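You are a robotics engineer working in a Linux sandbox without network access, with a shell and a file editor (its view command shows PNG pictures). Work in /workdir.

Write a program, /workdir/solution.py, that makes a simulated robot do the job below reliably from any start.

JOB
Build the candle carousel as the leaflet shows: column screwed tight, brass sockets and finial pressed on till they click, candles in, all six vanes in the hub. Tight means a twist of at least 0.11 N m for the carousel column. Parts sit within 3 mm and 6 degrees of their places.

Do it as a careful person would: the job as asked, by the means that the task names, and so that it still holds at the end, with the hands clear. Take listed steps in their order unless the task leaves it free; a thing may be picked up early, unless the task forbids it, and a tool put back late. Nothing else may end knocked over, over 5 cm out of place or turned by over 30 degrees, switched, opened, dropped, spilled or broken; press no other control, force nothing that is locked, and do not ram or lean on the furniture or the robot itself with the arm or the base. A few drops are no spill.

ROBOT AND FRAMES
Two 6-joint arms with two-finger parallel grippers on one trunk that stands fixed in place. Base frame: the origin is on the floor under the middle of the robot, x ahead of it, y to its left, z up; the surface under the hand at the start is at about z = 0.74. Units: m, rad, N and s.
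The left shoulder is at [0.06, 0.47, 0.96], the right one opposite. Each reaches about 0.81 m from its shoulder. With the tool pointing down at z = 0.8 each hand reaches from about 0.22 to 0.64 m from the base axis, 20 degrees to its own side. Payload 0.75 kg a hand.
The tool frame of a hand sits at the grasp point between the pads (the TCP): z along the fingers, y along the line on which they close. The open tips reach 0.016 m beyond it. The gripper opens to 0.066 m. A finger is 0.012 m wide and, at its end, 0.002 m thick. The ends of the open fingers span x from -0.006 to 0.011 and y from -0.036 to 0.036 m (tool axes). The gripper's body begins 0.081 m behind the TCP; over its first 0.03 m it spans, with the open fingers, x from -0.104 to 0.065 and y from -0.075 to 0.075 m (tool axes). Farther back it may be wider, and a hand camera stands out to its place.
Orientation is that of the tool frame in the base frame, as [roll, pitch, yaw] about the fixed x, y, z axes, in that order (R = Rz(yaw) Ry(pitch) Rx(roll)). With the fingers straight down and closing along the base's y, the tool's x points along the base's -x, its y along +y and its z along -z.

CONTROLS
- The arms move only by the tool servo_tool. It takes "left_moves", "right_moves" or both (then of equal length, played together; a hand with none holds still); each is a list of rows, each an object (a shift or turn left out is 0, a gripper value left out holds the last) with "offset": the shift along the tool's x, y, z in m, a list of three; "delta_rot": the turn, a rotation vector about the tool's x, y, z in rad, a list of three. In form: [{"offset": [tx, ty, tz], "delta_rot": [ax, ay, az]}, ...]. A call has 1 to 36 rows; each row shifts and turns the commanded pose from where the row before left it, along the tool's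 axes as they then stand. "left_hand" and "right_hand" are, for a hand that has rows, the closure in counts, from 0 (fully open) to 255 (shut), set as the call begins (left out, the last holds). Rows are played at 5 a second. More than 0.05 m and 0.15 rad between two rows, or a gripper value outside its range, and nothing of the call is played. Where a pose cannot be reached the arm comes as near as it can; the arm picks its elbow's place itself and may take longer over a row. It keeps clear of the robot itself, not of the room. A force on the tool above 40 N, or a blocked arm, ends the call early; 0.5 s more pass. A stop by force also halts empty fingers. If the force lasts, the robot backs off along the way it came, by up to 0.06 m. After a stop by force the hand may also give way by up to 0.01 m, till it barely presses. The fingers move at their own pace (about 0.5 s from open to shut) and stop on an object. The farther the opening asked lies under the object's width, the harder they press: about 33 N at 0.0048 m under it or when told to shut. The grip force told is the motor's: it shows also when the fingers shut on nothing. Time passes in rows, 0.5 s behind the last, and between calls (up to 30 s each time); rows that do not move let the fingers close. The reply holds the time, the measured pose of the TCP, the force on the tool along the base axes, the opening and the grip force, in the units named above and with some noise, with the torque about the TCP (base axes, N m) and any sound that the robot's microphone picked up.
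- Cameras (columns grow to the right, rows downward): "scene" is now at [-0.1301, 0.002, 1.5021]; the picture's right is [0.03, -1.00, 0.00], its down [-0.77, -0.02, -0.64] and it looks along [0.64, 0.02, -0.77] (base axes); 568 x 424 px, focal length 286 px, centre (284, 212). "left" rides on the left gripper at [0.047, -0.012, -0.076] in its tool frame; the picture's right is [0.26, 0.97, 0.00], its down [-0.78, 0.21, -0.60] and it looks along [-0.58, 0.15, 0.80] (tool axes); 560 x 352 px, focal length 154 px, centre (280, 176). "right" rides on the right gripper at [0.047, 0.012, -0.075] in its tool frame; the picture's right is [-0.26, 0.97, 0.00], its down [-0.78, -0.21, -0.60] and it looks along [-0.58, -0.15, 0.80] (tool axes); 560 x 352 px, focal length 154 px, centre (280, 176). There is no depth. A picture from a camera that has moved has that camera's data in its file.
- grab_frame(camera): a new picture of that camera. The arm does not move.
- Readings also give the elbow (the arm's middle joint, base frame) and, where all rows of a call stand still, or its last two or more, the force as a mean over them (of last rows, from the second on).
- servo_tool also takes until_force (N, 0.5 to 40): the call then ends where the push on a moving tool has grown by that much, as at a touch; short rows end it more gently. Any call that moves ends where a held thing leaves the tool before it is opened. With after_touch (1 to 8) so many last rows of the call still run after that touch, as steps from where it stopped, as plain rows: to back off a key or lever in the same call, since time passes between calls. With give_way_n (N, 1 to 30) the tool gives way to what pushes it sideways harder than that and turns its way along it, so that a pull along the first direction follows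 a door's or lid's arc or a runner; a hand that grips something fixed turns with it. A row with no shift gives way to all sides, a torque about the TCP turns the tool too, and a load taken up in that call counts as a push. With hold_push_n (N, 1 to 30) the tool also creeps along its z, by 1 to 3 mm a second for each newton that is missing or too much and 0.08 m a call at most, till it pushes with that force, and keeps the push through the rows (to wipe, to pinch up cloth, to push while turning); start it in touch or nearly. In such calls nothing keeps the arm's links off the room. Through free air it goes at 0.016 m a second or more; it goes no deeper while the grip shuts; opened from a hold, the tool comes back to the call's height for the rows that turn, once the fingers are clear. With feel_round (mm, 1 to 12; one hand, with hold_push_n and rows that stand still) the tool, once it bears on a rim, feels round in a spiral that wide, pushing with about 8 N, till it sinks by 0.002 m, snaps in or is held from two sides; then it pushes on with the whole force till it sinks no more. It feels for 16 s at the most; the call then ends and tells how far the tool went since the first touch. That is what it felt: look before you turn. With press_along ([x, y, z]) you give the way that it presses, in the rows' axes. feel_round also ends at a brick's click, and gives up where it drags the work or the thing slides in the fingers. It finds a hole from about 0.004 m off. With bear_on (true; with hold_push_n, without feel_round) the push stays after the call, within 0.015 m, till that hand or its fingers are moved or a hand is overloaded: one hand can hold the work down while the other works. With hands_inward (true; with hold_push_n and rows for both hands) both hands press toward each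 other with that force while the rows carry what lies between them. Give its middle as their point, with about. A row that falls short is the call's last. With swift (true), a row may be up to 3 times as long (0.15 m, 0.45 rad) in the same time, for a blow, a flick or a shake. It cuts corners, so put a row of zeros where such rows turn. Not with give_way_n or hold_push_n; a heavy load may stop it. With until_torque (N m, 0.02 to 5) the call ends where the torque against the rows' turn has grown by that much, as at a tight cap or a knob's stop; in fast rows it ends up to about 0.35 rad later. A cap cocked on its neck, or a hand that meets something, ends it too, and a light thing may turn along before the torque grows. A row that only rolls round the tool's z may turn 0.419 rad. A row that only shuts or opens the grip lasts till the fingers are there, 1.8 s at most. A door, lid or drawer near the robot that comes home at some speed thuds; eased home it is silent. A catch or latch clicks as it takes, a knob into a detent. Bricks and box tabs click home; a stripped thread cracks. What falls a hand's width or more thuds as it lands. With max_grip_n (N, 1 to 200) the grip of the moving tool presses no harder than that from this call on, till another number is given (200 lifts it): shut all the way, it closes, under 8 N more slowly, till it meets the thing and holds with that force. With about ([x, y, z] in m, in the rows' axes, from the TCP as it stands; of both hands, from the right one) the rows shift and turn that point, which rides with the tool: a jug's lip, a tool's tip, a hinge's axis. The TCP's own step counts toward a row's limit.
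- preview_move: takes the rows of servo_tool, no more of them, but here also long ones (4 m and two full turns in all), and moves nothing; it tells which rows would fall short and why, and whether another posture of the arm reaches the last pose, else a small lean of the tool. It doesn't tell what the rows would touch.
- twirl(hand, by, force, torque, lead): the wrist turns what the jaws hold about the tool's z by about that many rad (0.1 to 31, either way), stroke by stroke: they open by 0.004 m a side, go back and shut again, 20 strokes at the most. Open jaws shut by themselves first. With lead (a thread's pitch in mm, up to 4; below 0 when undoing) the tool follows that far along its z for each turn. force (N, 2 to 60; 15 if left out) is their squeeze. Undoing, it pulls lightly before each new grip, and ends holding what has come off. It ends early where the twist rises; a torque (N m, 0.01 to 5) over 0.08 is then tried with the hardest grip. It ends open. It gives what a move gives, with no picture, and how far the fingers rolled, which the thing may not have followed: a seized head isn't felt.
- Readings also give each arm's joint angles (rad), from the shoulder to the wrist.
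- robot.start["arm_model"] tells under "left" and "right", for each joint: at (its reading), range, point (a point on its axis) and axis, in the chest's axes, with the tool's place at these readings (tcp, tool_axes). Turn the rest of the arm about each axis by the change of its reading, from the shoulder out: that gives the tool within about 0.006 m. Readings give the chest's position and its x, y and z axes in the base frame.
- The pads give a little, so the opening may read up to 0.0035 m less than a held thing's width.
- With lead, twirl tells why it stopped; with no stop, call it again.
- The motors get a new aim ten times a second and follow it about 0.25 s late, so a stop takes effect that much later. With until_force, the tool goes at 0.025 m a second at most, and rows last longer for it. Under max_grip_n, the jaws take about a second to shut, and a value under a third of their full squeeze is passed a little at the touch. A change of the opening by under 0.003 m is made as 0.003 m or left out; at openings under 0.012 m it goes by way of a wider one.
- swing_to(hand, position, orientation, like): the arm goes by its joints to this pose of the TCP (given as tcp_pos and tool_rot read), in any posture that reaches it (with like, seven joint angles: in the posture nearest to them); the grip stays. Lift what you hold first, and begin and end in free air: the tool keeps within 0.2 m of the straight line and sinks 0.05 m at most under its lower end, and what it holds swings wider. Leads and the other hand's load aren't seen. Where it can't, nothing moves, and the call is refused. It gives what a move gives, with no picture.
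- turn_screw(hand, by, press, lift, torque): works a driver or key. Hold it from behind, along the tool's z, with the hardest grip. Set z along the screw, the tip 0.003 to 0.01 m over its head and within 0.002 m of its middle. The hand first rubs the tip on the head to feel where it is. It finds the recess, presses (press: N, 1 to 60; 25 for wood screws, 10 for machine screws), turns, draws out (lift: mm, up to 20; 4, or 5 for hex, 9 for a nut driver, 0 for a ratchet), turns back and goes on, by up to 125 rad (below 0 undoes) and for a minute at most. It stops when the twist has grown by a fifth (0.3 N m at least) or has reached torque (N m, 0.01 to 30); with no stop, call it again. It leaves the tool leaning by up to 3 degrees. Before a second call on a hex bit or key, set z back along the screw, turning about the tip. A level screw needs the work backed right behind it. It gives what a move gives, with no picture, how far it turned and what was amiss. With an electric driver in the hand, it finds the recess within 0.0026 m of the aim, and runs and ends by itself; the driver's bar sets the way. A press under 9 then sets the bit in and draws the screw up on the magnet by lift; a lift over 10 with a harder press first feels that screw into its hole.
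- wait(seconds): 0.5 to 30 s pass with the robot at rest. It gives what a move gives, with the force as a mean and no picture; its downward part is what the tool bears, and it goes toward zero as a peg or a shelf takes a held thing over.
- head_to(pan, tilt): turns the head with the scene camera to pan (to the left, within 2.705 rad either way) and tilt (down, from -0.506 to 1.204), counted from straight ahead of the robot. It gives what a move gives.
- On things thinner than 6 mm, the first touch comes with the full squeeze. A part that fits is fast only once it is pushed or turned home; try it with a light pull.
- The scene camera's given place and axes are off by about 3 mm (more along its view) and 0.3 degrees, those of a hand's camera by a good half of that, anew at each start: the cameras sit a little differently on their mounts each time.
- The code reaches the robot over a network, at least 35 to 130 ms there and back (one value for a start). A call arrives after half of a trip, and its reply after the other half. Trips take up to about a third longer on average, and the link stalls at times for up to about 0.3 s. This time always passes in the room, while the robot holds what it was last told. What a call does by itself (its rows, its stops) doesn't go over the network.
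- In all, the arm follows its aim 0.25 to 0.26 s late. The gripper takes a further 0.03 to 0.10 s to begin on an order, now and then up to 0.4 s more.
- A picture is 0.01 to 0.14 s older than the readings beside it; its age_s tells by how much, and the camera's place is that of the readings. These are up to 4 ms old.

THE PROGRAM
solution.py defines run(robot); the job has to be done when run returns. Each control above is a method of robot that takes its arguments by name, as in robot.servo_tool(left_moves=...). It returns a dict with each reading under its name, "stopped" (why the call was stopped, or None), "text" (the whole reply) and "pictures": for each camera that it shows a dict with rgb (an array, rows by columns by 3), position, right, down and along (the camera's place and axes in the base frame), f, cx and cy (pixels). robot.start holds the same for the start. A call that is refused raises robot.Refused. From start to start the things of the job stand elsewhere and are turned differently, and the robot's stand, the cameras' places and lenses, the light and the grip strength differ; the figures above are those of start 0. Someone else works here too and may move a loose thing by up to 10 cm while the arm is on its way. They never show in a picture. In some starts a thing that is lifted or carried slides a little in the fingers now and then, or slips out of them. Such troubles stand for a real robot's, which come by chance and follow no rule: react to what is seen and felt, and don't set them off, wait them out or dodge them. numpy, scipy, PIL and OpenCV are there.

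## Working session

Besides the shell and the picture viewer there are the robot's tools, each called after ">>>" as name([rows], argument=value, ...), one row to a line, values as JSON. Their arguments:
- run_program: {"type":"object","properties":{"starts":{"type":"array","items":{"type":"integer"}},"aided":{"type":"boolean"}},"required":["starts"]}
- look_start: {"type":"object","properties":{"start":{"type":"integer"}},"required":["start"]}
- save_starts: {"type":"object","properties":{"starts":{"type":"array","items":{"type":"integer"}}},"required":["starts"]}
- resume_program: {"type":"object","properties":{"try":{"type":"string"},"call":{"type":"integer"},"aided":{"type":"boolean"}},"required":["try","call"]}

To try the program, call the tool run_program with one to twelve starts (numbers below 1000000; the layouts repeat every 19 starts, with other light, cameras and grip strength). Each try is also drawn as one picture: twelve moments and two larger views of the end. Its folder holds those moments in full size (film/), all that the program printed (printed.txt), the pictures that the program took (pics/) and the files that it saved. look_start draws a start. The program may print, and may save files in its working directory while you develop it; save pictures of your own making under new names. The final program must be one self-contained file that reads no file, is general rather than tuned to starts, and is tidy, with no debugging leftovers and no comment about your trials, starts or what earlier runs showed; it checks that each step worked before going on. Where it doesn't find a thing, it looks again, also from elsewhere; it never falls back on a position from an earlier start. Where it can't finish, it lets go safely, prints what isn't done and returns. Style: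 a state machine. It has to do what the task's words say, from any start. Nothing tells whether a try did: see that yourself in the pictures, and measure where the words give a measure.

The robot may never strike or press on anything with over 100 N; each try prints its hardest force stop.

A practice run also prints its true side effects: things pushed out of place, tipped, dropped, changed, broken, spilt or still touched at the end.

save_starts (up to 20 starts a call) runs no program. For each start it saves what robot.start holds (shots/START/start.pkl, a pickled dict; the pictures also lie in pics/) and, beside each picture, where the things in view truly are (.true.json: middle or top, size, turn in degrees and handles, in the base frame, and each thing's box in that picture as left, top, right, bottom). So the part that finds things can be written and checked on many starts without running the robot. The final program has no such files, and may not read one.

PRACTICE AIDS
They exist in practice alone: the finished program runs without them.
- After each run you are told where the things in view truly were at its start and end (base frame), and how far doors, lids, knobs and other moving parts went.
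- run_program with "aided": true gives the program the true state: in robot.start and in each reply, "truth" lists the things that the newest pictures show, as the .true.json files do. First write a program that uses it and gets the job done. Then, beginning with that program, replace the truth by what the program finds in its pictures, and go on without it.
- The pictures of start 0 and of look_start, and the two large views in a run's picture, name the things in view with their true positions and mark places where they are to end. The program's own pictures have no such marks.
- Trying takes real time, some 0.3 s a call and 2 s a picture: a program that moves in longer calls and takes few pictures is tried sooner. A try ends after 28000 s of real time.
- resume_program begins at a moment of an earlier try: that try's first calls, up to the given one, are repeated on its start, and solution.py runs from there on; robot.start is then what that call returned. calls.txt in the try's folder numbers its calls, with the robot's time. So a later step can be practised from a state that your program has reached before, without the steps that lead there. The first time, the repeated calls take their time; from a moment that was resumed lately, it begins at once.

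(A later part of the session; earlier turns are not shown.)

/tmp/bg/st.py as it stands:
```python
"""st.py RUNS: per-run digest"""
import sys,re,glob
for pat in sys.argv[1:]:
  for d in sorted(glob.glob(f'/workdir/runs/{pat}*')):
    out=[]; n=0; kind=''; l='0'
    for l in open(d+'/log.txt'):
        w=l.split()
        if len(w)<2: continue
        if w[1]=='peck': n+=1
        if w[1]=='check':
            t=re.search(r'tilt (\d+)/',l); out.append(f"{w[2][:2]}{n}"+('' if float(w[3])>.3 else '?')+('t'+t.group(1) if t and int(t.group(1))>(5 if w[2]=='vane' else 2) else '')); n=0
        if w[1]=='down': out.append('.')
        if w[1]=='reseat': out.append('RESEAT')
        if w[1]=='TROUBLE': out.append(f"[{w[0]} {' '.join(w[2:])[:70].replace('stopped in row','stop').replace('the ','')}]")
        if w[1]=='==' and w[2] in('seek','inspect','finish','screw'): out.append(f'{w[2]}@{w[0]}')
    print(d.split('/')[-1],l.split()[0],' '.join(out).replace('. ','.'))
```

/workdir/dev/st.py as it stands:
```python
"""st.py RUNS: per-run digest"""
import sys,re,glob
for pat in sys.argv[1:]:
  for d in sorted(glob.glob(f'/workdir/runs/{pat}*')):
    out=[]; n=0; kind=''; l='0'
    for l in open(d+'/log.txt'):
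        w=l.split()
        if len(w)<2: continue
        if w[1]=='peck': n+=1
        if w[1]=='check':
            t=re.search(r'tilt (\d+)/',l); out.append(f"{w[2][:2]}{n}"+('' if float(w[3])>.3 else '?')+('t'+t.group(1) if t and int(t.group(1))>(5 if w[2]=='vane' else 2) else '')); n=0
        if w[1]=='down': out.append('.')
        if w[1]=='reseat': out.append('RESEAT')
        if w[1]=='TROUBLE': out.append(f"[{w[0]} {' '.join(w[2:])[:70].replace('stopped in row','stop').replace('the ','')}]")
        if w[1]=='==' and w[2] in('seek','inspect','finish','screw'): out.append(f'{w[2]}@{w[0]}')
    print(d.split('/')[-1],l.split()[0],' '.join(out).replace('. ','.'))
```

>>> run_program(starts=[88,95,96,97,98,99,101,103], aided=true)

```text
start 88: the program ran to its end; ended at 2524 s after 1635 calls; force stops 0; side effects: none; picture: runs/055_start88/film.png
truly, at the start (base frame, m): carousel foot middle [0.553, 0.03, 0.766], turned -90.0 degrees; chime candle middle [0.393, -0.3, 0.79], turned -90.0 degrees; chime candle middle [0.463, -0.3, 0.79], turned -90.0 degrees; chime candle middle [0.533, -0.3, 0.79], turned -90.0 degrees; chime candle middle [0.603, -0.3, 0.79], turned -90.0 degrees; fan hub middle [0.477, -0.386, 0.75], turned -151.0 degrees; fan vane middle [0.32, 0.337, 0.747], turned 87.0 degrees; fan vane middle [0.342, 0.057, 0.753], turned -67.0 degrees; fan vane middle [0.323, 0.195, 0.751], turned 67.0 degrees; fan vane middle [0.568, 0.35, 0.764], turned 0.0 degrees; fan vane middle [0.568, 0.275, 0.764], turned 0.0 degrees; fan vane middle [0.568, 0.2, 0.764], turned 0.0 degrees; carousel column middle [0.646, -0.098, 0.764], turned 142.0 degrees; candle socket middle [0.308, -0.178, 0.753], turned 88.0 degrees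; candle socket middle [0.463, -0.15, 0.763], turned 47.0 degrees; candle socket middle [0.373, -0.125, 0.763], turned 177.0 degrees
truly, at the end (base frame, m): carousel foot middle [0.459, -0.158, 0.766], turned 156.0 degrees; chime candle middle [0.437, -0.1, 0.819], turned -4.0 degrees; chime candle middle [0.517, -0.136, 0.819], turned -166.0 degrees; chime candle middle [0.481, -0.216, 0.819], turned -171.0 degrees; chime candle middle [0.401, -0.181, 0.819], turned 163.0 degrees; fan hub middle [0.459, -0.158, 0.919], turned -26.0 degrees; fan vane middle [0.405, -0.195, 0.928], turned -146.0 degrees; fan vane middle [0.514, -0.12, 0.928], turned 34.0 degrees; fan vane middle [0.519, -0.187, 0.928], turned -26.0 degrees; fan vane middle [0.464, -0.224, 0.928], turned -86.0 degrees; fan vane middle [0.4, -0.129, 0.928], turned 154.0 degrees; fan vane middle [0.454, -0.092, 0.928], turned 94.0 degrees; carousel column middle [0.459, -0.158, 0.86], turned 56.0 degrees; candle socket middle [0.481, -0.216, 0.781], turned 64.0 degrees; candle socket middle [0.437, -0.1, 0.781], turned 118.0 degrees; candle socket middle [0.401, -0.18, 0.782], turned 62.0 degrees
set_down: stopped in row 7 (right hand): the held thing left the tool; the commanded pose is now the measured one
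The carousel is built.
calls 1635 3397s cpu 316s

start 95: the program ran to its end; ended at 2631 s after 1691 calls; force stops 0; side effects: none; picture: runs/055_start95/film.png
truly, at the start (base frame, m): carousel foot middle [0.553, 0.13, 0.766], turned -90.0 degrees; chime candle middle [0.393, -0.2, 0.79], turned -90.0 degrees; chime candle middle [0.463, -0.2, 0.79], turned -90.0 degrees; chime candle middle [0.533, -0.2, 0.79], turned -90.0 degrees; chime candle middle [0.603, -0.2, 0.79], turned -90.0 degrees; fan hub middle [0.371, 0.096, 0.761], turned -13.0 degrees; fan vane middle [0.365, 0.188, 0.753], turned 10.0 degrees; fan vane middle [0.413, 0.375, 0.764], turned 0.0 degrees; fan vane middle [0.413, 0.3, 0.764], turned 0.0 degrees; fan vane middle [0.568, 0.45, 0.764], turned 0.0 degrees; fan vane middle [0.568, 0.375, 0.764], turned 0.0 degrees; fan vane middle [0.568, 0.3, 0.764], turned 0.0 degrees; carousel column middle [0.429, -0.077, 0.765], turned -164.0 degrees; candle socket middle [0.359, -0.102, 0.763], turned -11.0 degrees; candle socket middle [0.314, -0.26, 0.753], turned -86.0 degrees; candle socket middle [0.564, -0.067, 0.763], turned 2.0 degrees
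truly, at the end (base frame, m): carousel foot middle [0.412, 0.155, 0.766], turned 72.0 degrees; chime candle middle [0.468, 0.183, 0.819], turned -55.0 degrees; chime candle middle [0.357, 0.127, 0.819], turned -123.0 degrees; chime candle middle [0.384, 0.211, 0.819], turned 160.0 degrees; fan hub middle [0.413, 0.155, 0.919], turned -18.0 degrees; fan vane middle [0.476, 0.134, 0.928], turned -18.0 degrees; fan vane middle [0.363, 0.111, 0.928], turned -138.0 degrees; fan vane middle [0.462, 0.199, 0.928], turned 42.0 degrees; fan vane middle [0.35, 0.176, 0.928], turned 162.0 degrees; fan vane middle [0.4, 0.22, 0.928], turned 102.0 degrees; fan vane middle [0.426, 0.09, 0.928], turned -78.0 degrees; carousel column middle [0.412, 0.155, 0.86], turned -87.0 degrees; candle socket middle [0.384, 0.21, 0.782], turned 51.0 degrees; candle socket middle [0.468, 0.183, 0.781], turned 141.0 degrees; candle socket middle [0.357, 0.127, 0.781], turned -162.0 degrees; brass finial middle [0.412, 0.155, 0.955], turned -70.0 degrees
set_down: stopped in row 12 (left hand): the held thing left the tool; the commanded pose is now the measured one
The carousel is built.
calls 1691 3724s cpu 283s

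start 96: the program ran to its end; ended at 2059 s after 1370 calls; force stops 0; side effects: none; picture: runs/055_start96/film.png
truly, at the start (base frame, m): carousel foot middle [0.503, -0.02, 0.766], turned -90.0 degrees; chime candle middle [0.343, -0.35, 0.79], turned -90.0 degrees; chime candle middle [0.413, -0.35, 0.79], turned -90.0 degrees; chime candle middle [0.483, -0.35, 0.79], turned -90.0 degrees; chime candle middle [0.553, -0.35, 0.79], turned -90.0 degrees; fan hub middle [0.298, -0.007, 0.761], turned -81.0 degrees; fan vane middle [0.414, 0.435, 0.746], turned 148.0 degrees; fan vane middle [0.363, 0.225, 0.764], turned 0.0 degrees; fan vane middle [0.302, 0.101, 0.753], turned -57.0 degrees; fan vane middle [0.518, 0.3, 0.764], turned 0.0 degrees; fan vane middle [0.518, 0.225, 0.764], turned 0.0 degrees; fan vane middle [0.518, 0.15, 0.764], turned 0.0 degrees; carousel column middle [0.643, -0.175, 0.754], turned 8.0 degrees; candle socket middle [0.62, -0.345, 0.755], turned -114.0 degrees; candle socket middle [0.468, -0.404, 0.763], turned 4.0 degrees; candle socket middle [0.51, -0.156, 0.763], turned -153.0 degrees
truly, at the end (base frame, m): carousel foot middle [0.362, -0.191, 0.766], turned -111.0 degrees; chime candle middle [0.336, -0.135, 0.819], turned 2.0 degrees; chime candle middle [0.306, -0.217, 0.819], turned 180.0 degrees; fan hub middle [0.362, -0.191, 0.919], turned -108.0 degrees; fan vane middle [0.298, -0.205, 0.928], turned -168.0 degrees; fan vane middle [0.318, -0.142, 0.928], turned 132.0 degrees; fan vane middle [0.383, -0.128, 0.928], turned 72.0 degrees; fan vane middle [0.342, -0.254, 0.928], turned -108.0 degrees; fan vane middle [0.407, -0.24, 0.928], turned -48.0 degrees; fan vane middle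 [0.427, -0.177, 0.928], turned 12.0 degrees; carousel column middle [0.362, -0.191, 0.86], turned -119.0 degrees; candle socket middle [0.306, -0.216, 0.782], turned -25.0 degrees; candle socket middle [0.337, -0.135, 0.781], turned 32.0 degrees; brass finial middle [0.362, -0.191, 0.955], turned 65.0 degrees
The carousel is built.
calls 1370 2987s cpu 240s

start 97: the program ran to its end; ended at 2265 s after 1453 calls; force stops 0; side effects: none; picture: runs/055_start97/film.png
truly, at the start (base frame, m): carousel foot middle [0.503, 0.045, 0.766], turned -90.0 degrees; chime candle middle [0.342, -0.285, 0.79], turned -90.0 degrees; chime candle middle [0.412, -0.285, 0.79], turned -90.0 degrees; chime candle middle [0.482, -0.285, 0.79], turned -90.0 degrees; chime candle middle [0.552, -0.286, 0.79], turned -90.0 degrees; fan hub middle [0.327, -0.056, 0.761], turned -5.0 degrees; fan vane middle [0.441, 0.498, 0.746], turned -10.0 degrees; fan vane middle [0.364, 0.29, 0.764], turned 0.0 degrees; fan vane middle [0.303, 0.138, 0.753], turned -37.0 degrees; fan vane middle [0.337, 0.418, 0.753], turned -154.0 degrees; fan vane middle [0.519, 0.29, 0.764], turned 0.0 degrees; fan vane middle [0.519, 0.215, 0.764], turned 0.0 degrees; carousel column middle [0.592, -0.082, 0.764], turned 150.0 degrees; candle socket middle [0.656, -0.231, 0.753], turned -114.0 degrees; candle socket middle [0.293, -0.128, 0.763], turned 177.0 degrees; candle socket middle [0.328, -0.184, 0.763], turned -109.0 degrees
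truly, at the end (base frame, m): carousel foot middle [0.409, -0.126, 0.766], turned -125.0 degrees; chime candle middle [0.399, -0.065, 0.819], turned -68.0 degrees; chime candle middle [0.47, -0.115, 0.819], turned 160.0 degrees; chime candle middle [0.42, -0.187, 0.819], turned -74.0 degrees; chime candle middle [0.348, -0.137, 0.819], turned 132.0 degrees; fan hub middle [0.41, -0.126, 0.919], turned -67.0 degrees; fan vane middle [0.369, -0.179, 0.928], turned -127.0 degrees; fan vane middle [0.384, -0.065, 0.928], turned 113.0 degrees; fan vane middle [0.45, -0.073, 0.928], turned 53.0 degrees; fan vane middle [0.344, -0.117, 0.928], turned 173.0 degrees; fan vane middle [0.435, -0.187, 0.928], turned -67.0 degrees; fan vane middle [0.475, -0.135, 0.928], turned -7.0 degrees; carousel column middle [0.409, -0.126, 0.86], turned 8.0 degrees; candle socket middle [0.348, -0.137, 0.782], turned -8.0 degrees; candle socket middle [0.47, -0.115, 0.782], turned -7.0 degrees; candle socket middle [0.399, -0.065, 0.781], turned -131.0 degrees
The carousel is built.
calls 1453 3318s cpu 262s

start 98: the program ran to its end; ended at 2127 s after 1376 calls; force stops 0; side effects: none; picture: runs/055_start98/film.png
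truly, at the start (base frame, m): carousel foot middle [0.548, 0.018, 0.766], turned -89.0 degrees; chime candle middle [0.392, -0.315, 0.79], turned -89.0 degrees; chime candle middle [0.462, -0.314, 0.79], turned -89.0 degrees; chime candle middle [0.532, -0.313, 0.79], turned -89.0 degrees; chime candle middle [0.602, -0.312, 0.79], turned -89.0 degrees; fan hub middle [0.41, -0.368, 0.761], turned 177.0 degrees; fan vane middle [0.334, 0.435, 0.748], turned -126.0 degrees; fan vane middle [0.405, 0.261, 0.764], turned 1.0 degrees; fan vane middle [0.406, 0.186, 0.764], turned 1.0 degrees; fan vane middle [0.546, 0.379, 0.753], turned -64.0 degrees; fan vane middle [0.559, 0.263, 0.764], turned 1.0 degrees; fan vane middle [0.561, 0.188, 0.764], turned 1.0 degrees; carousel column middle [0.592, -0.177, 0.764], turned 3.0 degrees; candle socket middle [0.394, -0.19, 0.763], turned -93.0 degrees; candle socket middle [0.323, -0.214, 0.755], turned -133.0 degrees; candle socket middle [0.543, -0.352, 0.763], turned -78.0 degrees
truly, at the end (base frame, m): carousel foot middle [0.441, -0.161, 0.766], turned 170.0 degrees; chime candle middle [0.406, -0.111, 0.819], turned 26.0 degrees; chime candle middle [0.492, -0.126, 0.819], turned -72.0 degrees; chime candle middle [0.476, -0.212, 0.819], turned -162.0 degrees; chime candle middle [0.39, -0.197, 0.819], turned -164.0 degrees; fan hub middle [0.441, -0.161, 0.919], turned 110.0 degrees; fan vane middle [0.398, -0.212, 0.928], turned -130.0 degrees; fan vane middle [0.418, -0.099, 0.928], turned 110.0 degrees; fan vane middle [0.483, -0.11, 0.928], turned 50.0 degrees; fan vane middle [0.376, -0.149, 0.928], turned 170.0 degrees; fan vane middle [0.464, -0.223, 0.928], turned -70.0 degrees; fan vane middle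 [0.506, -0.173, 0.928], turned -10.0 degrees; carousel column middle [0.441, -0.161, 0.86], turned 81.0 degrees; candle socket middle [0.492, -0.126, 0.781], turned -108.0 degrees; candle socket middle [0.405, -0.11, 0.781], turned -14.0 degrees; candle socket middle [0.39, -0.197, 0.781], turned -169.0 degrees
The carousel is built.
calls 1376 3316s cpu 241s

start 99: the program ran to its end; ended at 2333 s after 1595 calls; force stops 0; side effects: none; picture: runs/055_start99/film.png
truly, at the start (base frame, m): carousel foot middle [0.603, 0.18, 0.766], turned -90.0 degrees; chime candle middle [0.443, -0.15, 0.79], turned -90.0 degrees; chime candle middle [0.513, -0.15, 0.79], turned -90.0 degrees; chime candle middle [0.583, -0.15, 0.79], turned -90.0 degrees; chime candle middle [0.653, -0.15, 0.79], turned -90.0 degrees; fan hub middle [0.487, -0.209, 0.761], turned 9.0 degrees; fan vane middle [0.443, 0.571, 0.751], turned -159.0 degrees; fan vane middle [0.368, 0.377, 0.749], turned -81.0 degrees; fan vane middle [0.463, 0.35, 0.764], turned 0.0 degrees; fan vane middle [0.645, 0.532, 0.753], turned -116.0 degrees; fan vane middle [0.618, 0.425, 0.764], turned 0.0 degrees; fan vane middle [0.618, 0.35, 0.764], turned 0.0 degrees; carousel column middle [0.375, 0.078, 0.761], turned 87.0 degrees; candle socket middle [0.407, 0.26, 0.763], turned 91.0 degrees; candle socket middle [0.524, 0.046, 0.763], turned -150.0 degrees; candle socket middle [0.657, -0.19, 0.763], turned 141.0 degrees
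truly, at the end (base frame, m): carousel foot middle [0.472, 0.189, 0.766], turned 104.0 degrees; chime candle middle [0.525, 0.157, 0.819], turned -16.0 degrees; chime candle middle [0.44, 0.136, 0.819], turned -111.0 degrees; chime candle middle [0.504, 0.242, 0.819], turned 111.0 degrees; chime candle middle [0.419, 0.222, 0.819], turned 168.0 degrees; fan hub middle [0.472, 0.189, 0.919], turned 41.0 degrees; fan vane middle [0.459, 0.254, 0.928], turned 101.0 degrees; fan vane middle [0.484, 0.124, 0.928], turned -79.0 degrees; fan vane middle [0.534, 0.167, 0.928], turned -19.0 degrees; fan vane middle [0.409, 0.21, 0.928], turned 161.0 degrees; fan vane middle [0.422, 0.145, 0.928], turned -139.0 degrees; fan vane middle [0.521, 0.233, 0.928], turned 41.0 degrees; carousel column middle [0.472, 0.189, 0.86], turned -100.0 degrees; candle socket middle [0.504, 0.242, 0.782], turned 170.0 degrees; candle socket middle [0.525, 0.157, 0.781], turned -68.0 degrees; candle socket middle [0.419, 0.221, 0.781], turned -10.0 degrees
The carousel is built.
calls 1595 3553s cpu 287s

start 101: the program ran to its end; ended at 1971 s after 1342 calls; force stops 0; side effects: none; picture: runs/055_start101/film.png
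truly, at the start (base frame, m): carousel foot middle [0.503, -0.09, 0.766], turned -90.0 degrees; chime candle middle [0.343, -0.42, 0.79], turned -90.0 degrees; chime candle middle [0.413, -0.42, 0.79], turned -90.0 degrees; chime candle middle [0.483, -0.42, 0.79], turned -90.0 degrees; chime candle middle [0.553, -0.42, 0.79], turned -90.0 degrees; fan hub middle [0.587, -0.244, 0.761], turned 42.0 degrees; fan vane middle [0.42, 0.387, 0.746], turned 9.0 degrees; fan vane middle [0.363, 0.155, 0.764], turned 0.0 degrees; fan vane middle [0.363, 0.08, 0.764], turned 0.0 degrees; fan vane middle [0.518, 0.23, 0.764], turned 0.0 degrees; fan vane middle [0.518, 0.155, 0.764], turned 0.0 degrees; fan vane middle [0.518, 0.08, 0.764], turned 0.0 degrees; carousel column middle [0.346, -0.043, 0.764], turned 117.0 degrees; candle socket middle [0.335, -0.241, 0.763], turned -124.0 degrees; candle socket middle [0.444, -0.325, 0.763], turned 83.0 degrees; candle socket middle [0.504, -0.213, 0.763], turned -119.0 degrees
truly, at the end (base frame, m): carousel foot middle [0.361, -0.193, 0.766], turned -89.0 degrees; chime candle middle [0.317, -0.15, 0.819], turned -57.0 degrees; fan hub middle [0.361, -0.193, 0.919], turned 65.0 degrees; fan vane middle [0.333, -0.253, 0.928], turned -115.0 degrees; fan vane middle [0.323, -0.138, 0.928], turned 125.0 degrees; fan vane middle [0.389, -0.132, 0.928], turned 65.0 degrees; fan vane middle [0.295, -0.198, 0.928], turned -175.0 degrees; fan vane middle [0.4, -0.247, 0.928], turned -55.0 degrees; fan vane middle [0.427, -0.187, 0.928], turned 5.0 degrees; carousel column middle [0.361, -0.193, 0.86], turned 22.0 degrees; candle socket middle [0.317, -0.15, 0.782], turned -122.0 degrees; candle socket middle [0.404, -0.148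, 0.781], turned -156.0 degrees; candle socket middle [0.319, -0.238, 0.781], turned -2.0 degrees; brass finial middle [0.361, -0.193, 0.955], turned 140.0 degrees
The carousel is built.
calls 1342 2973s cpu 244s

start 103: the program ran to its end; ended at 2259 s after 1412 calls; force stops 0; side effects: none; picture: runs/055_start103/film.png
truly, at the start (base frame, m): carousel foot middle [0.559, 0.143, 0.766], turned -90.0 degrees; chime candle middle [0.396, -0.186, 0.79], turned -90.0 degrees; chime candle middle [0.466, -0.186, 0.79], turned -90.0 degrees; chime candle middle [0.536, -0.187, 0.79], turned -90.0 degrees; chime candle middle [0.606, -0.187, 0.79], turned -90.0 degrees; fan hub middle [0.401, -0.003, 0.761], turned -65.0 degrees; fan vane middle [0.349, 0.491, 0.751], turned 43.0 degrees; fan vane middle [0.42, 0.389, 0.764], turned 0.0 degrees; fan vane middle [0.31, 0.251, 0.746], turned -97.0 degrees; fan vane middle [0.576, 0.463, 0.764], turned 0.0 degrees; fan vane middle [0.575, 0.388, 0.764], turned 0.0 degrees; fan vane middle [0.575, 0.313, 0.764], turned 0.0 degrees; carousel column middle [0.549, -0.348, 0.754], turned -81.0 degrees; candle socket middle [0.512, -0.017, 0.763], turned -48.0 degrees; candle socket middle [0.605, -0.148, 0.763], turned 99.0 degrees; candle socket middle [0.4, -0.297, 0.753], turned 122.0 degrees
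truly, at the end (base frame, m): carousel foot middle [0.429, 0.151, 0.766], turned 93.0 degrees; chime candle middle [0.47, 0.197, 0.819], turned -171.0 degrees; chime candle middle [0.387, 0.105, 0.819], turned -165.0 degrees; chime candle middle [0.382, 0.193, 0.819], turned -56.0 degrees; fan hub middle [0.429, 0.151, 0.919], turned 65.0 degrees; fan vane middle [0.391, 0.205, 0.928], turned 125.0 degrees; fan vane middle [0.401, 0.091, 0.928], turned -115.0 degrees; fan vane middle [0.467, 0.097, 0.928], turned -55.0 degrees; fan vane middle [0.363, 0.145, 0.928], turned -175.0 degrees; fan vane middle [0.457, 0.211, 0.928], turned 65.0 degrees; fan vane middle [0.495, 0.157, 0.928], turned 5.0 degrees; carousel column middle [0.429, 0.151, 0.86], turned 144.0 degrees; candle socket middle [0.47, 0.197, 0.782], turned 65.0 degrees; candle socket middle [0.387, 0.105, 0.781], turned 97.0 degrees; brass finial middle [0.429, 0.151, 0.955], turned 164.0 degrees
The carousel is built.
calls 1412 3304s cpu 261s
```

```bash
cd /workdir/dev; python3 st.py 055; awk 'NR%40==1' /tmp/mem.txt | head -24; sort -k2 -n -r /tmp/mem.txt | head -3; grep -c snap ../runs/055_start*/log.txt; grep -h "check finial" ../runs/055_start*/log.txt | cut -c1-150
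```

```text
055_start101 1341 ..co1 screw@172 so1 so1 so1 so1 ca1 ca2 ca1 ca2 hu1 va1 .va1 va1 .va1 .va1 .va4 ...fi1 RESEAT fi0 inspect@1329 finish@1341
055_start103 1411 ...co1 screw@205 .so1 .so1 .so1 .so1 .ca1 .ca1 .ca1 .ca1 hu1 va1 va1 va1 va1 va2 va3 .fi2 RESEAT fi0 inspect@1398 finish@1411
055_start88 1634 [82 stop 7 (right hand): held thing left tool; comma] seek@86 .....co1 screw@335 so1 so1 .so1 .so1 ca1 ca1 ca1 ca1 hu1 .va1 .va1 .va1 .va1 .va2 ..va4 .fi1 RESEAT fi0 inspect@1621 finish@1634
055_start95 1690 ...[176 stop 12 (left hand): held thing left tool; comma] seek@180 .co1 screw@283 .so1 .so1 .so1 .so1 .ca4 .ca2 .ca2 .ca1 hu1 va1 va1 ..va2 va1 va3 va4 ..fi1 RESEAT fi0 inspect@1678 finish@1690
055_start96 1369 ..co1 screw@210 so1 so1 so1 .so1 ca1 ca2 ca1 ca1 hu1 .va1 .va1 va1 .va1 .va1 .va2 .fi2 RESEAT fi0 inspect@1356 finish@1369
055_start97 1452 ....co1 screw@232 so1 so1 so1 .so1 ca1 ca2 ca1 ca1 hu1 .va1 .va1 va1 .va1 ..va1 ..va2 .fi2 RESEAT fi0 inspect@1440 finish@1452
055_start98 1375 ..co2 screw@187 so1 .so1 .so1 so1 ca2 ca1 ca1 ca1 hu1 .va1 .va1 va1 .va1 .va3 .va1 .fi1 RESEAT fi0 inspect@1363 finish@1375
055_start99 1594 ...co1 screw@200 .so1 .so1 so1 .so1 .ca1 .ca1 .ca1 .ca1 .hu1 va1 va1 va1 va1 .va2 .va4 ..fi5 RESEAT fi0 inspect@1581 finish@1594
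16:15:37 447 3537 13 0.85
16:18:59 2203 1781 13 15 289 15 15 332 288 14 322 15 288 15 194 15 288 15 193 6.50
16:22:23 2679 1305 13 15 333 15 15 335 319 14 351 15 335 15 296 15 326 15 349 5.03
16:25:44 2689 1295 13 15 333 15 15 335 319 15 371 15 335 15 296 15 326 15 349 0.99
16:29:05 2688 1295 13 15 333 15 15 336 319 15 371 15 335 15 296 15 326 15 349 0.18
16:32:26 2688 1295 13 15 333 15 15 336 319 15 371 15 335 15 296 15 326 15 349 0.00
16:35:46 2698 1286 13 15 333 15 15 336 319 15 371 15 335 15 296 15 326 15 349 0.45
16:39:07 2694 1290 13 15 333 15 15 336 319 15 371 15 335 15 296 15 326 15 349 0.52
16:42:28 2687 1297 13 15 333 15 15 336 319 15 371 15 335 15 296 15 326 15 349 0.77
16:45:48 2694 1290 13 15 333 15 15 336 319 15 371 15 335 15 296 15 326 15 349 0.67
16:49:09 2693 1291 13 15 333 15 15 336 319 15 371 15 335 15 296 15 326 15 349 0.92
16:52:30 2697 1287 13 15 333 15 15 336 319 15 371 15 335 15 296 15 326 15 349 0.70
16:55:51 2688 1295 13 15 333 15 15 336 319 15 371 15 335 15 296 15 326 15 349 0.85
16:59:12 2691 1293 13 15 333 15 15 336 319 15 371 15 335 15 296 15 326 15 349 0.76
17:02:33 2692 1291 13 15 333 15 15 336 319 15 371 15 335 15 296 15 326 15 349 0.85
17:05:54 2693 1291 13 15 333 15 15 336 319 15 371 15 335 15 296 15 326 15 349 0.94
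17:09:15 2151 1832 13 15 333 15 15 336 319 15 371 15 335 15 326 0.75
17:12:36 1324 2660 13 15 333 15 336 15 371 0.52
17:15:57 716 3268 13 15 15 336 0.29
17:19:18 410 3574 13 0.17
16:20:37 3576 408 13 15 436 15 15 432 434 14 454 15 429 15 515 15 444 15 433 9.31
16:20:01 3576 408 13 15 436 15 15 432 407 14 454 15 429 15 510 15 420 15 514 9.23
16:20:11 3539 445 13 15 436 15 15 432 413 14 454 15 429 15 441 15 433 15 508 9.42
../runs/055_start101/log.txt:17
../runs/055_start103/log.txt:19
../runs/055_start88/log.txt:16
../runs/055_start95/log.txt:18
../runs/055_start96/log.txt:19
../runs/055_start97/log.txt:19
../runs/055_start98/log.txt:18
../runs/055_start99/log.txt:19
1305 == check finial 2892s
1309 check finial 0.49 113 d[-0.1 -0.3 6.5] r[-3. -1.2 -0. ] 
1325 == check finial 2931s
1329 check finial 0.56 108 d[0.1 0.5 2.3] r[4.6 -2.6 -0. ] snap 
1376 == check finial 3214s
1380 check finial 0.63 116 d[-0.3 0.4 3. ] r[3.5 -1.1 -0. ] 
1394 == check finial 3261s
1398 check finial 0.65 103 d[-0.7 -0.8 3.6] r[-3.4 0.1 -0. ] snap 
1598 == check finial 3306s
1602 check finial 0.59 115 d[-0.9 -0.1 3.4] r[-0.5 3.5 0. ] 
1617 == check finial 3348s
1621 check finial 0.56 108 d[-0.8 -0.7 3.1] r[-3.8 1.5 0. ] snap 
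1657 == check finial 3647s
1661 check finial 0.56 113 d[0.2 -0.7 2.6] r[-3.6 -0.5 -0. ] 
1674 == check finial 3687s
1678 check finial 0.58 103 d[1. -0.8 3.6] r[-1.2 -4.9 -0. ] snap 
1334 == check finial 2901s
1338 check finial 0.66 103 d[-0.1 0.7 3.5] r[5.2 1.4 -0. ] 
1352 == check finial 2944s
1356 check finial 0.55 116 d[-1.4 0.4 3.6] r[1.4 3.5 -0. ] snap 
1418 == check finial 3230s
1422 check finial 0.58 104 d[-0.5 0.1 2.4] r[4.5 4. 0. ] 
1436 == check finial 3271s
1440 check finial 0.52 115 d[-0. -0.8 2.2] r[-1.3 1.6 -0. ] snap 
1339 == check finial 3224s
1343 check finial 0.67 116 d[-0.2 0.6 3.7] r[0.5 4.7 0. ] 
1359 == check finial 3277s
1363 check finial 0.7 104 d[-0.5 0.4 1.4] r[0.5 5.2 0. ] snap 
1556 == check finial 3463s
1560 check finial 0.67 102 d[-0.7 -0.2 3.5] r[0.8 3.7 -0. ] 
1577 == check finial 3514s
1581 check finial 0.59 112 d[-0.8 0.  1.2] r[4.5 1.2 0. ] snap 
```

View /workdir/runs/055_start95/film.png

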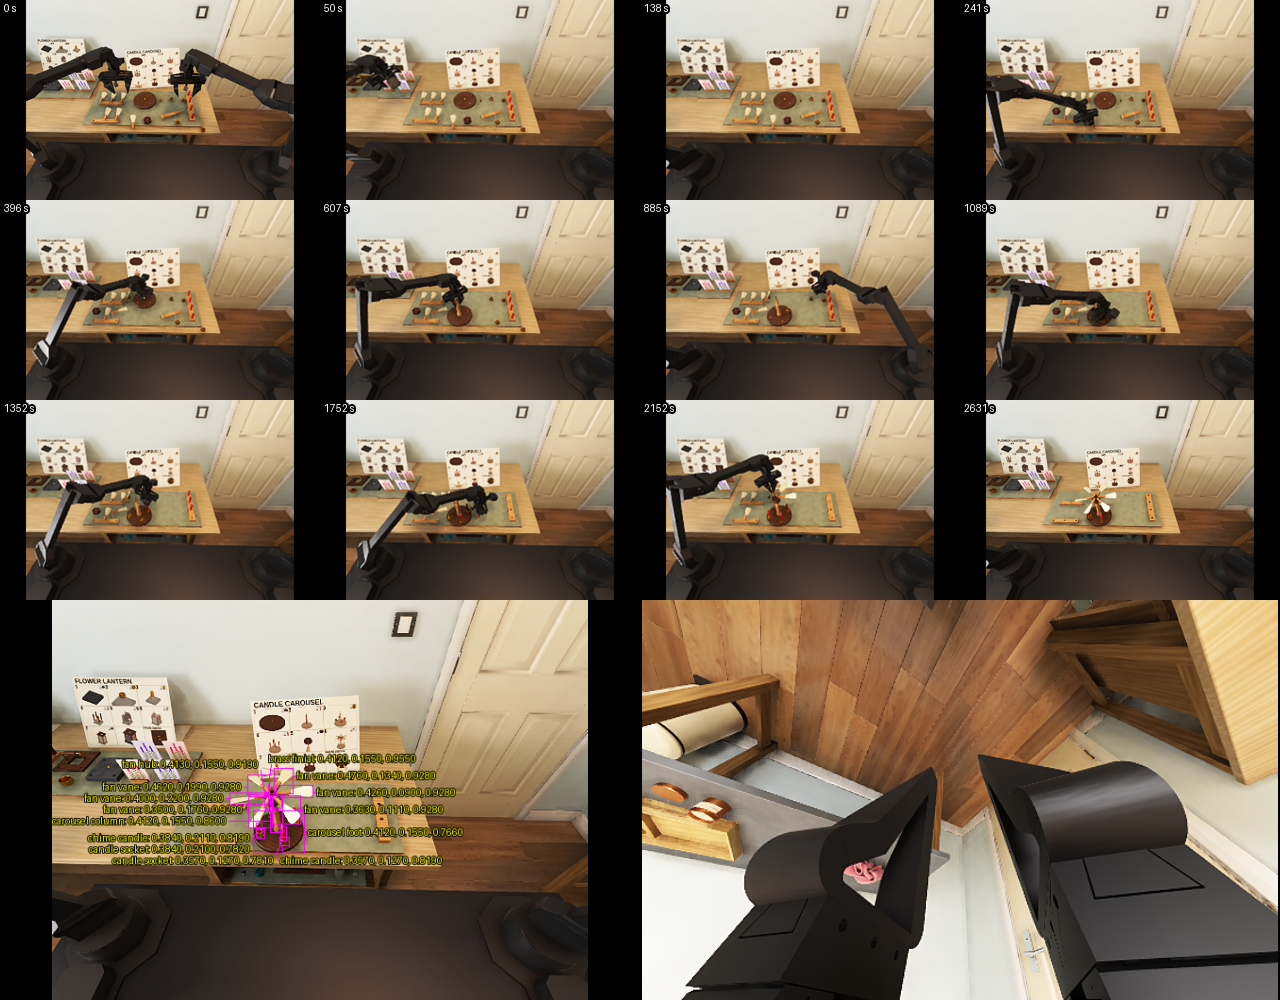

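```bash
cd /workdir/runs; python3 - <<'E'
import re,glob,numpy as np
n=0
for f in sorted(glob.glob('0[345]*_start*/log.txt')):
    if f<'038': continue
    st='';n+=1; k=0
    for l in open(f):
        if ' == ' in l: st=l.split('==')[1].strip(); k+=st.startswith('lift')
        if 'TROUBLE' in l and ('left the' in l): print(f.split('/')[0],l.split()[0],'carry#',k,st,l.split('TROUBLE')[1][:40].strip())
print(n)
E
```

```text
038_start29 1280 carry# 0 set_down vane 3467s stopped in row 11 (left hand): the held
038_start32 513 carry# 0 set_down socket 1640s stopped in row 6 (left hand): the held
038_start34 622 carry# 0 mount candle 2033s stopped in row 5 (left hand): the held
044_start22 1865 carry# 39 reseat finial 3965s stopped in row 4 (right hand): the held
044_start32 440 carry# 8 lift socket 1179s stopped in row 6 (left hand): the held
044_start32 532 carry# 10 set_down socket 1361s stopped in row 4 (right hand): the held
044_start32 1249 carry# 14 mount socket 4120s stopped in row 13 (left hand): the held
044_start32 2237 carry# 38 lift finial 5911s stopped in row 6 (left hand): the held
044_start48 410 carry# 7 lift socket 1138s stopped in row 6 (right hand): the held
044_start48 528 carry# 10 lift socket 1384s stopped in row 6 (right hand): the held
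044_start48 1542 carry# 33 lift finial 3255s stopped in row 6 (right hand): the held
048_start54 505 carry# 9 set_down socket 1237s stopped in row 8 (right hand): the held
048_start54 565 carry# 10 lift socket 1311s stopped in row 6 (right hand): the held
049_start57 4899 carry# 151 lift socket 7151s stopped in row 6 (right hand): the held
049_start65 382 carry# 5 lift socket 1060s stopped in row 6 (left hand): the held
049_start65 617 carry# 10 mount socket 1450s stopped in row 4 (left hand): the held
049_start72 84 carry# 1 set_down foot 354s stopped in row 13 (left hand): the held
050_start57 229 carry# 7 set_down finial 589s stopped in row 8 (left hand): the held
050_start73 190 carry# 5 mount column 537s stopped in row 5 (left hand): the held
050_start73 511 carry# 9 mount socket 1346s stopped in row 14 (right hand): the hel
050_start73 2113 carry# 45 reseat finial 4451s stopped in row 2 (right hand): the held
050_start75 1452 carry# 30 lift finial 3375s stopped in row 5 (left hand): the held
050_start81 159 carry# 4 mount column 489s stopped in row 6 (right hand): the held
050_start81 1248 carry# 36 lift socket 3419s stopped in row 6 (left hand): the held
050_start83 624 carry# 11 mount socket 1611s stopped in row 5 (right hand): the held
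052_start79 449 carry# 7 set_down socket 1424s stopped in row 6 (right hand): the held
052_start82 1340 carry# 25 set_down finial 2719s stopped in row 31 (right hand): the hel
052_start86 106 carry# 2 lift socket 523s stopped in row 6 (right hand): the held
052_start86 166 carry# 4 set_down foot 595s stopped in row 17 (left hand): the held
052_start92 541 carry# 9 set_down socket 1461s stopped in row 6 (right hand): the held
054_start84 686 carry# 11 mount socket 1725s stopped in row 5 (left hand): the held
054_start84 744 carry# 12 set_down socket 1830s stopped in row 4 (left hand): the held
055_start88 82 carry# 1 set_down socket 378s stopped in row 7 (right hand): the held
055_start95 176 carry# 4 set_down finial 496s stopped in row 12 (left hand): the held
72
```

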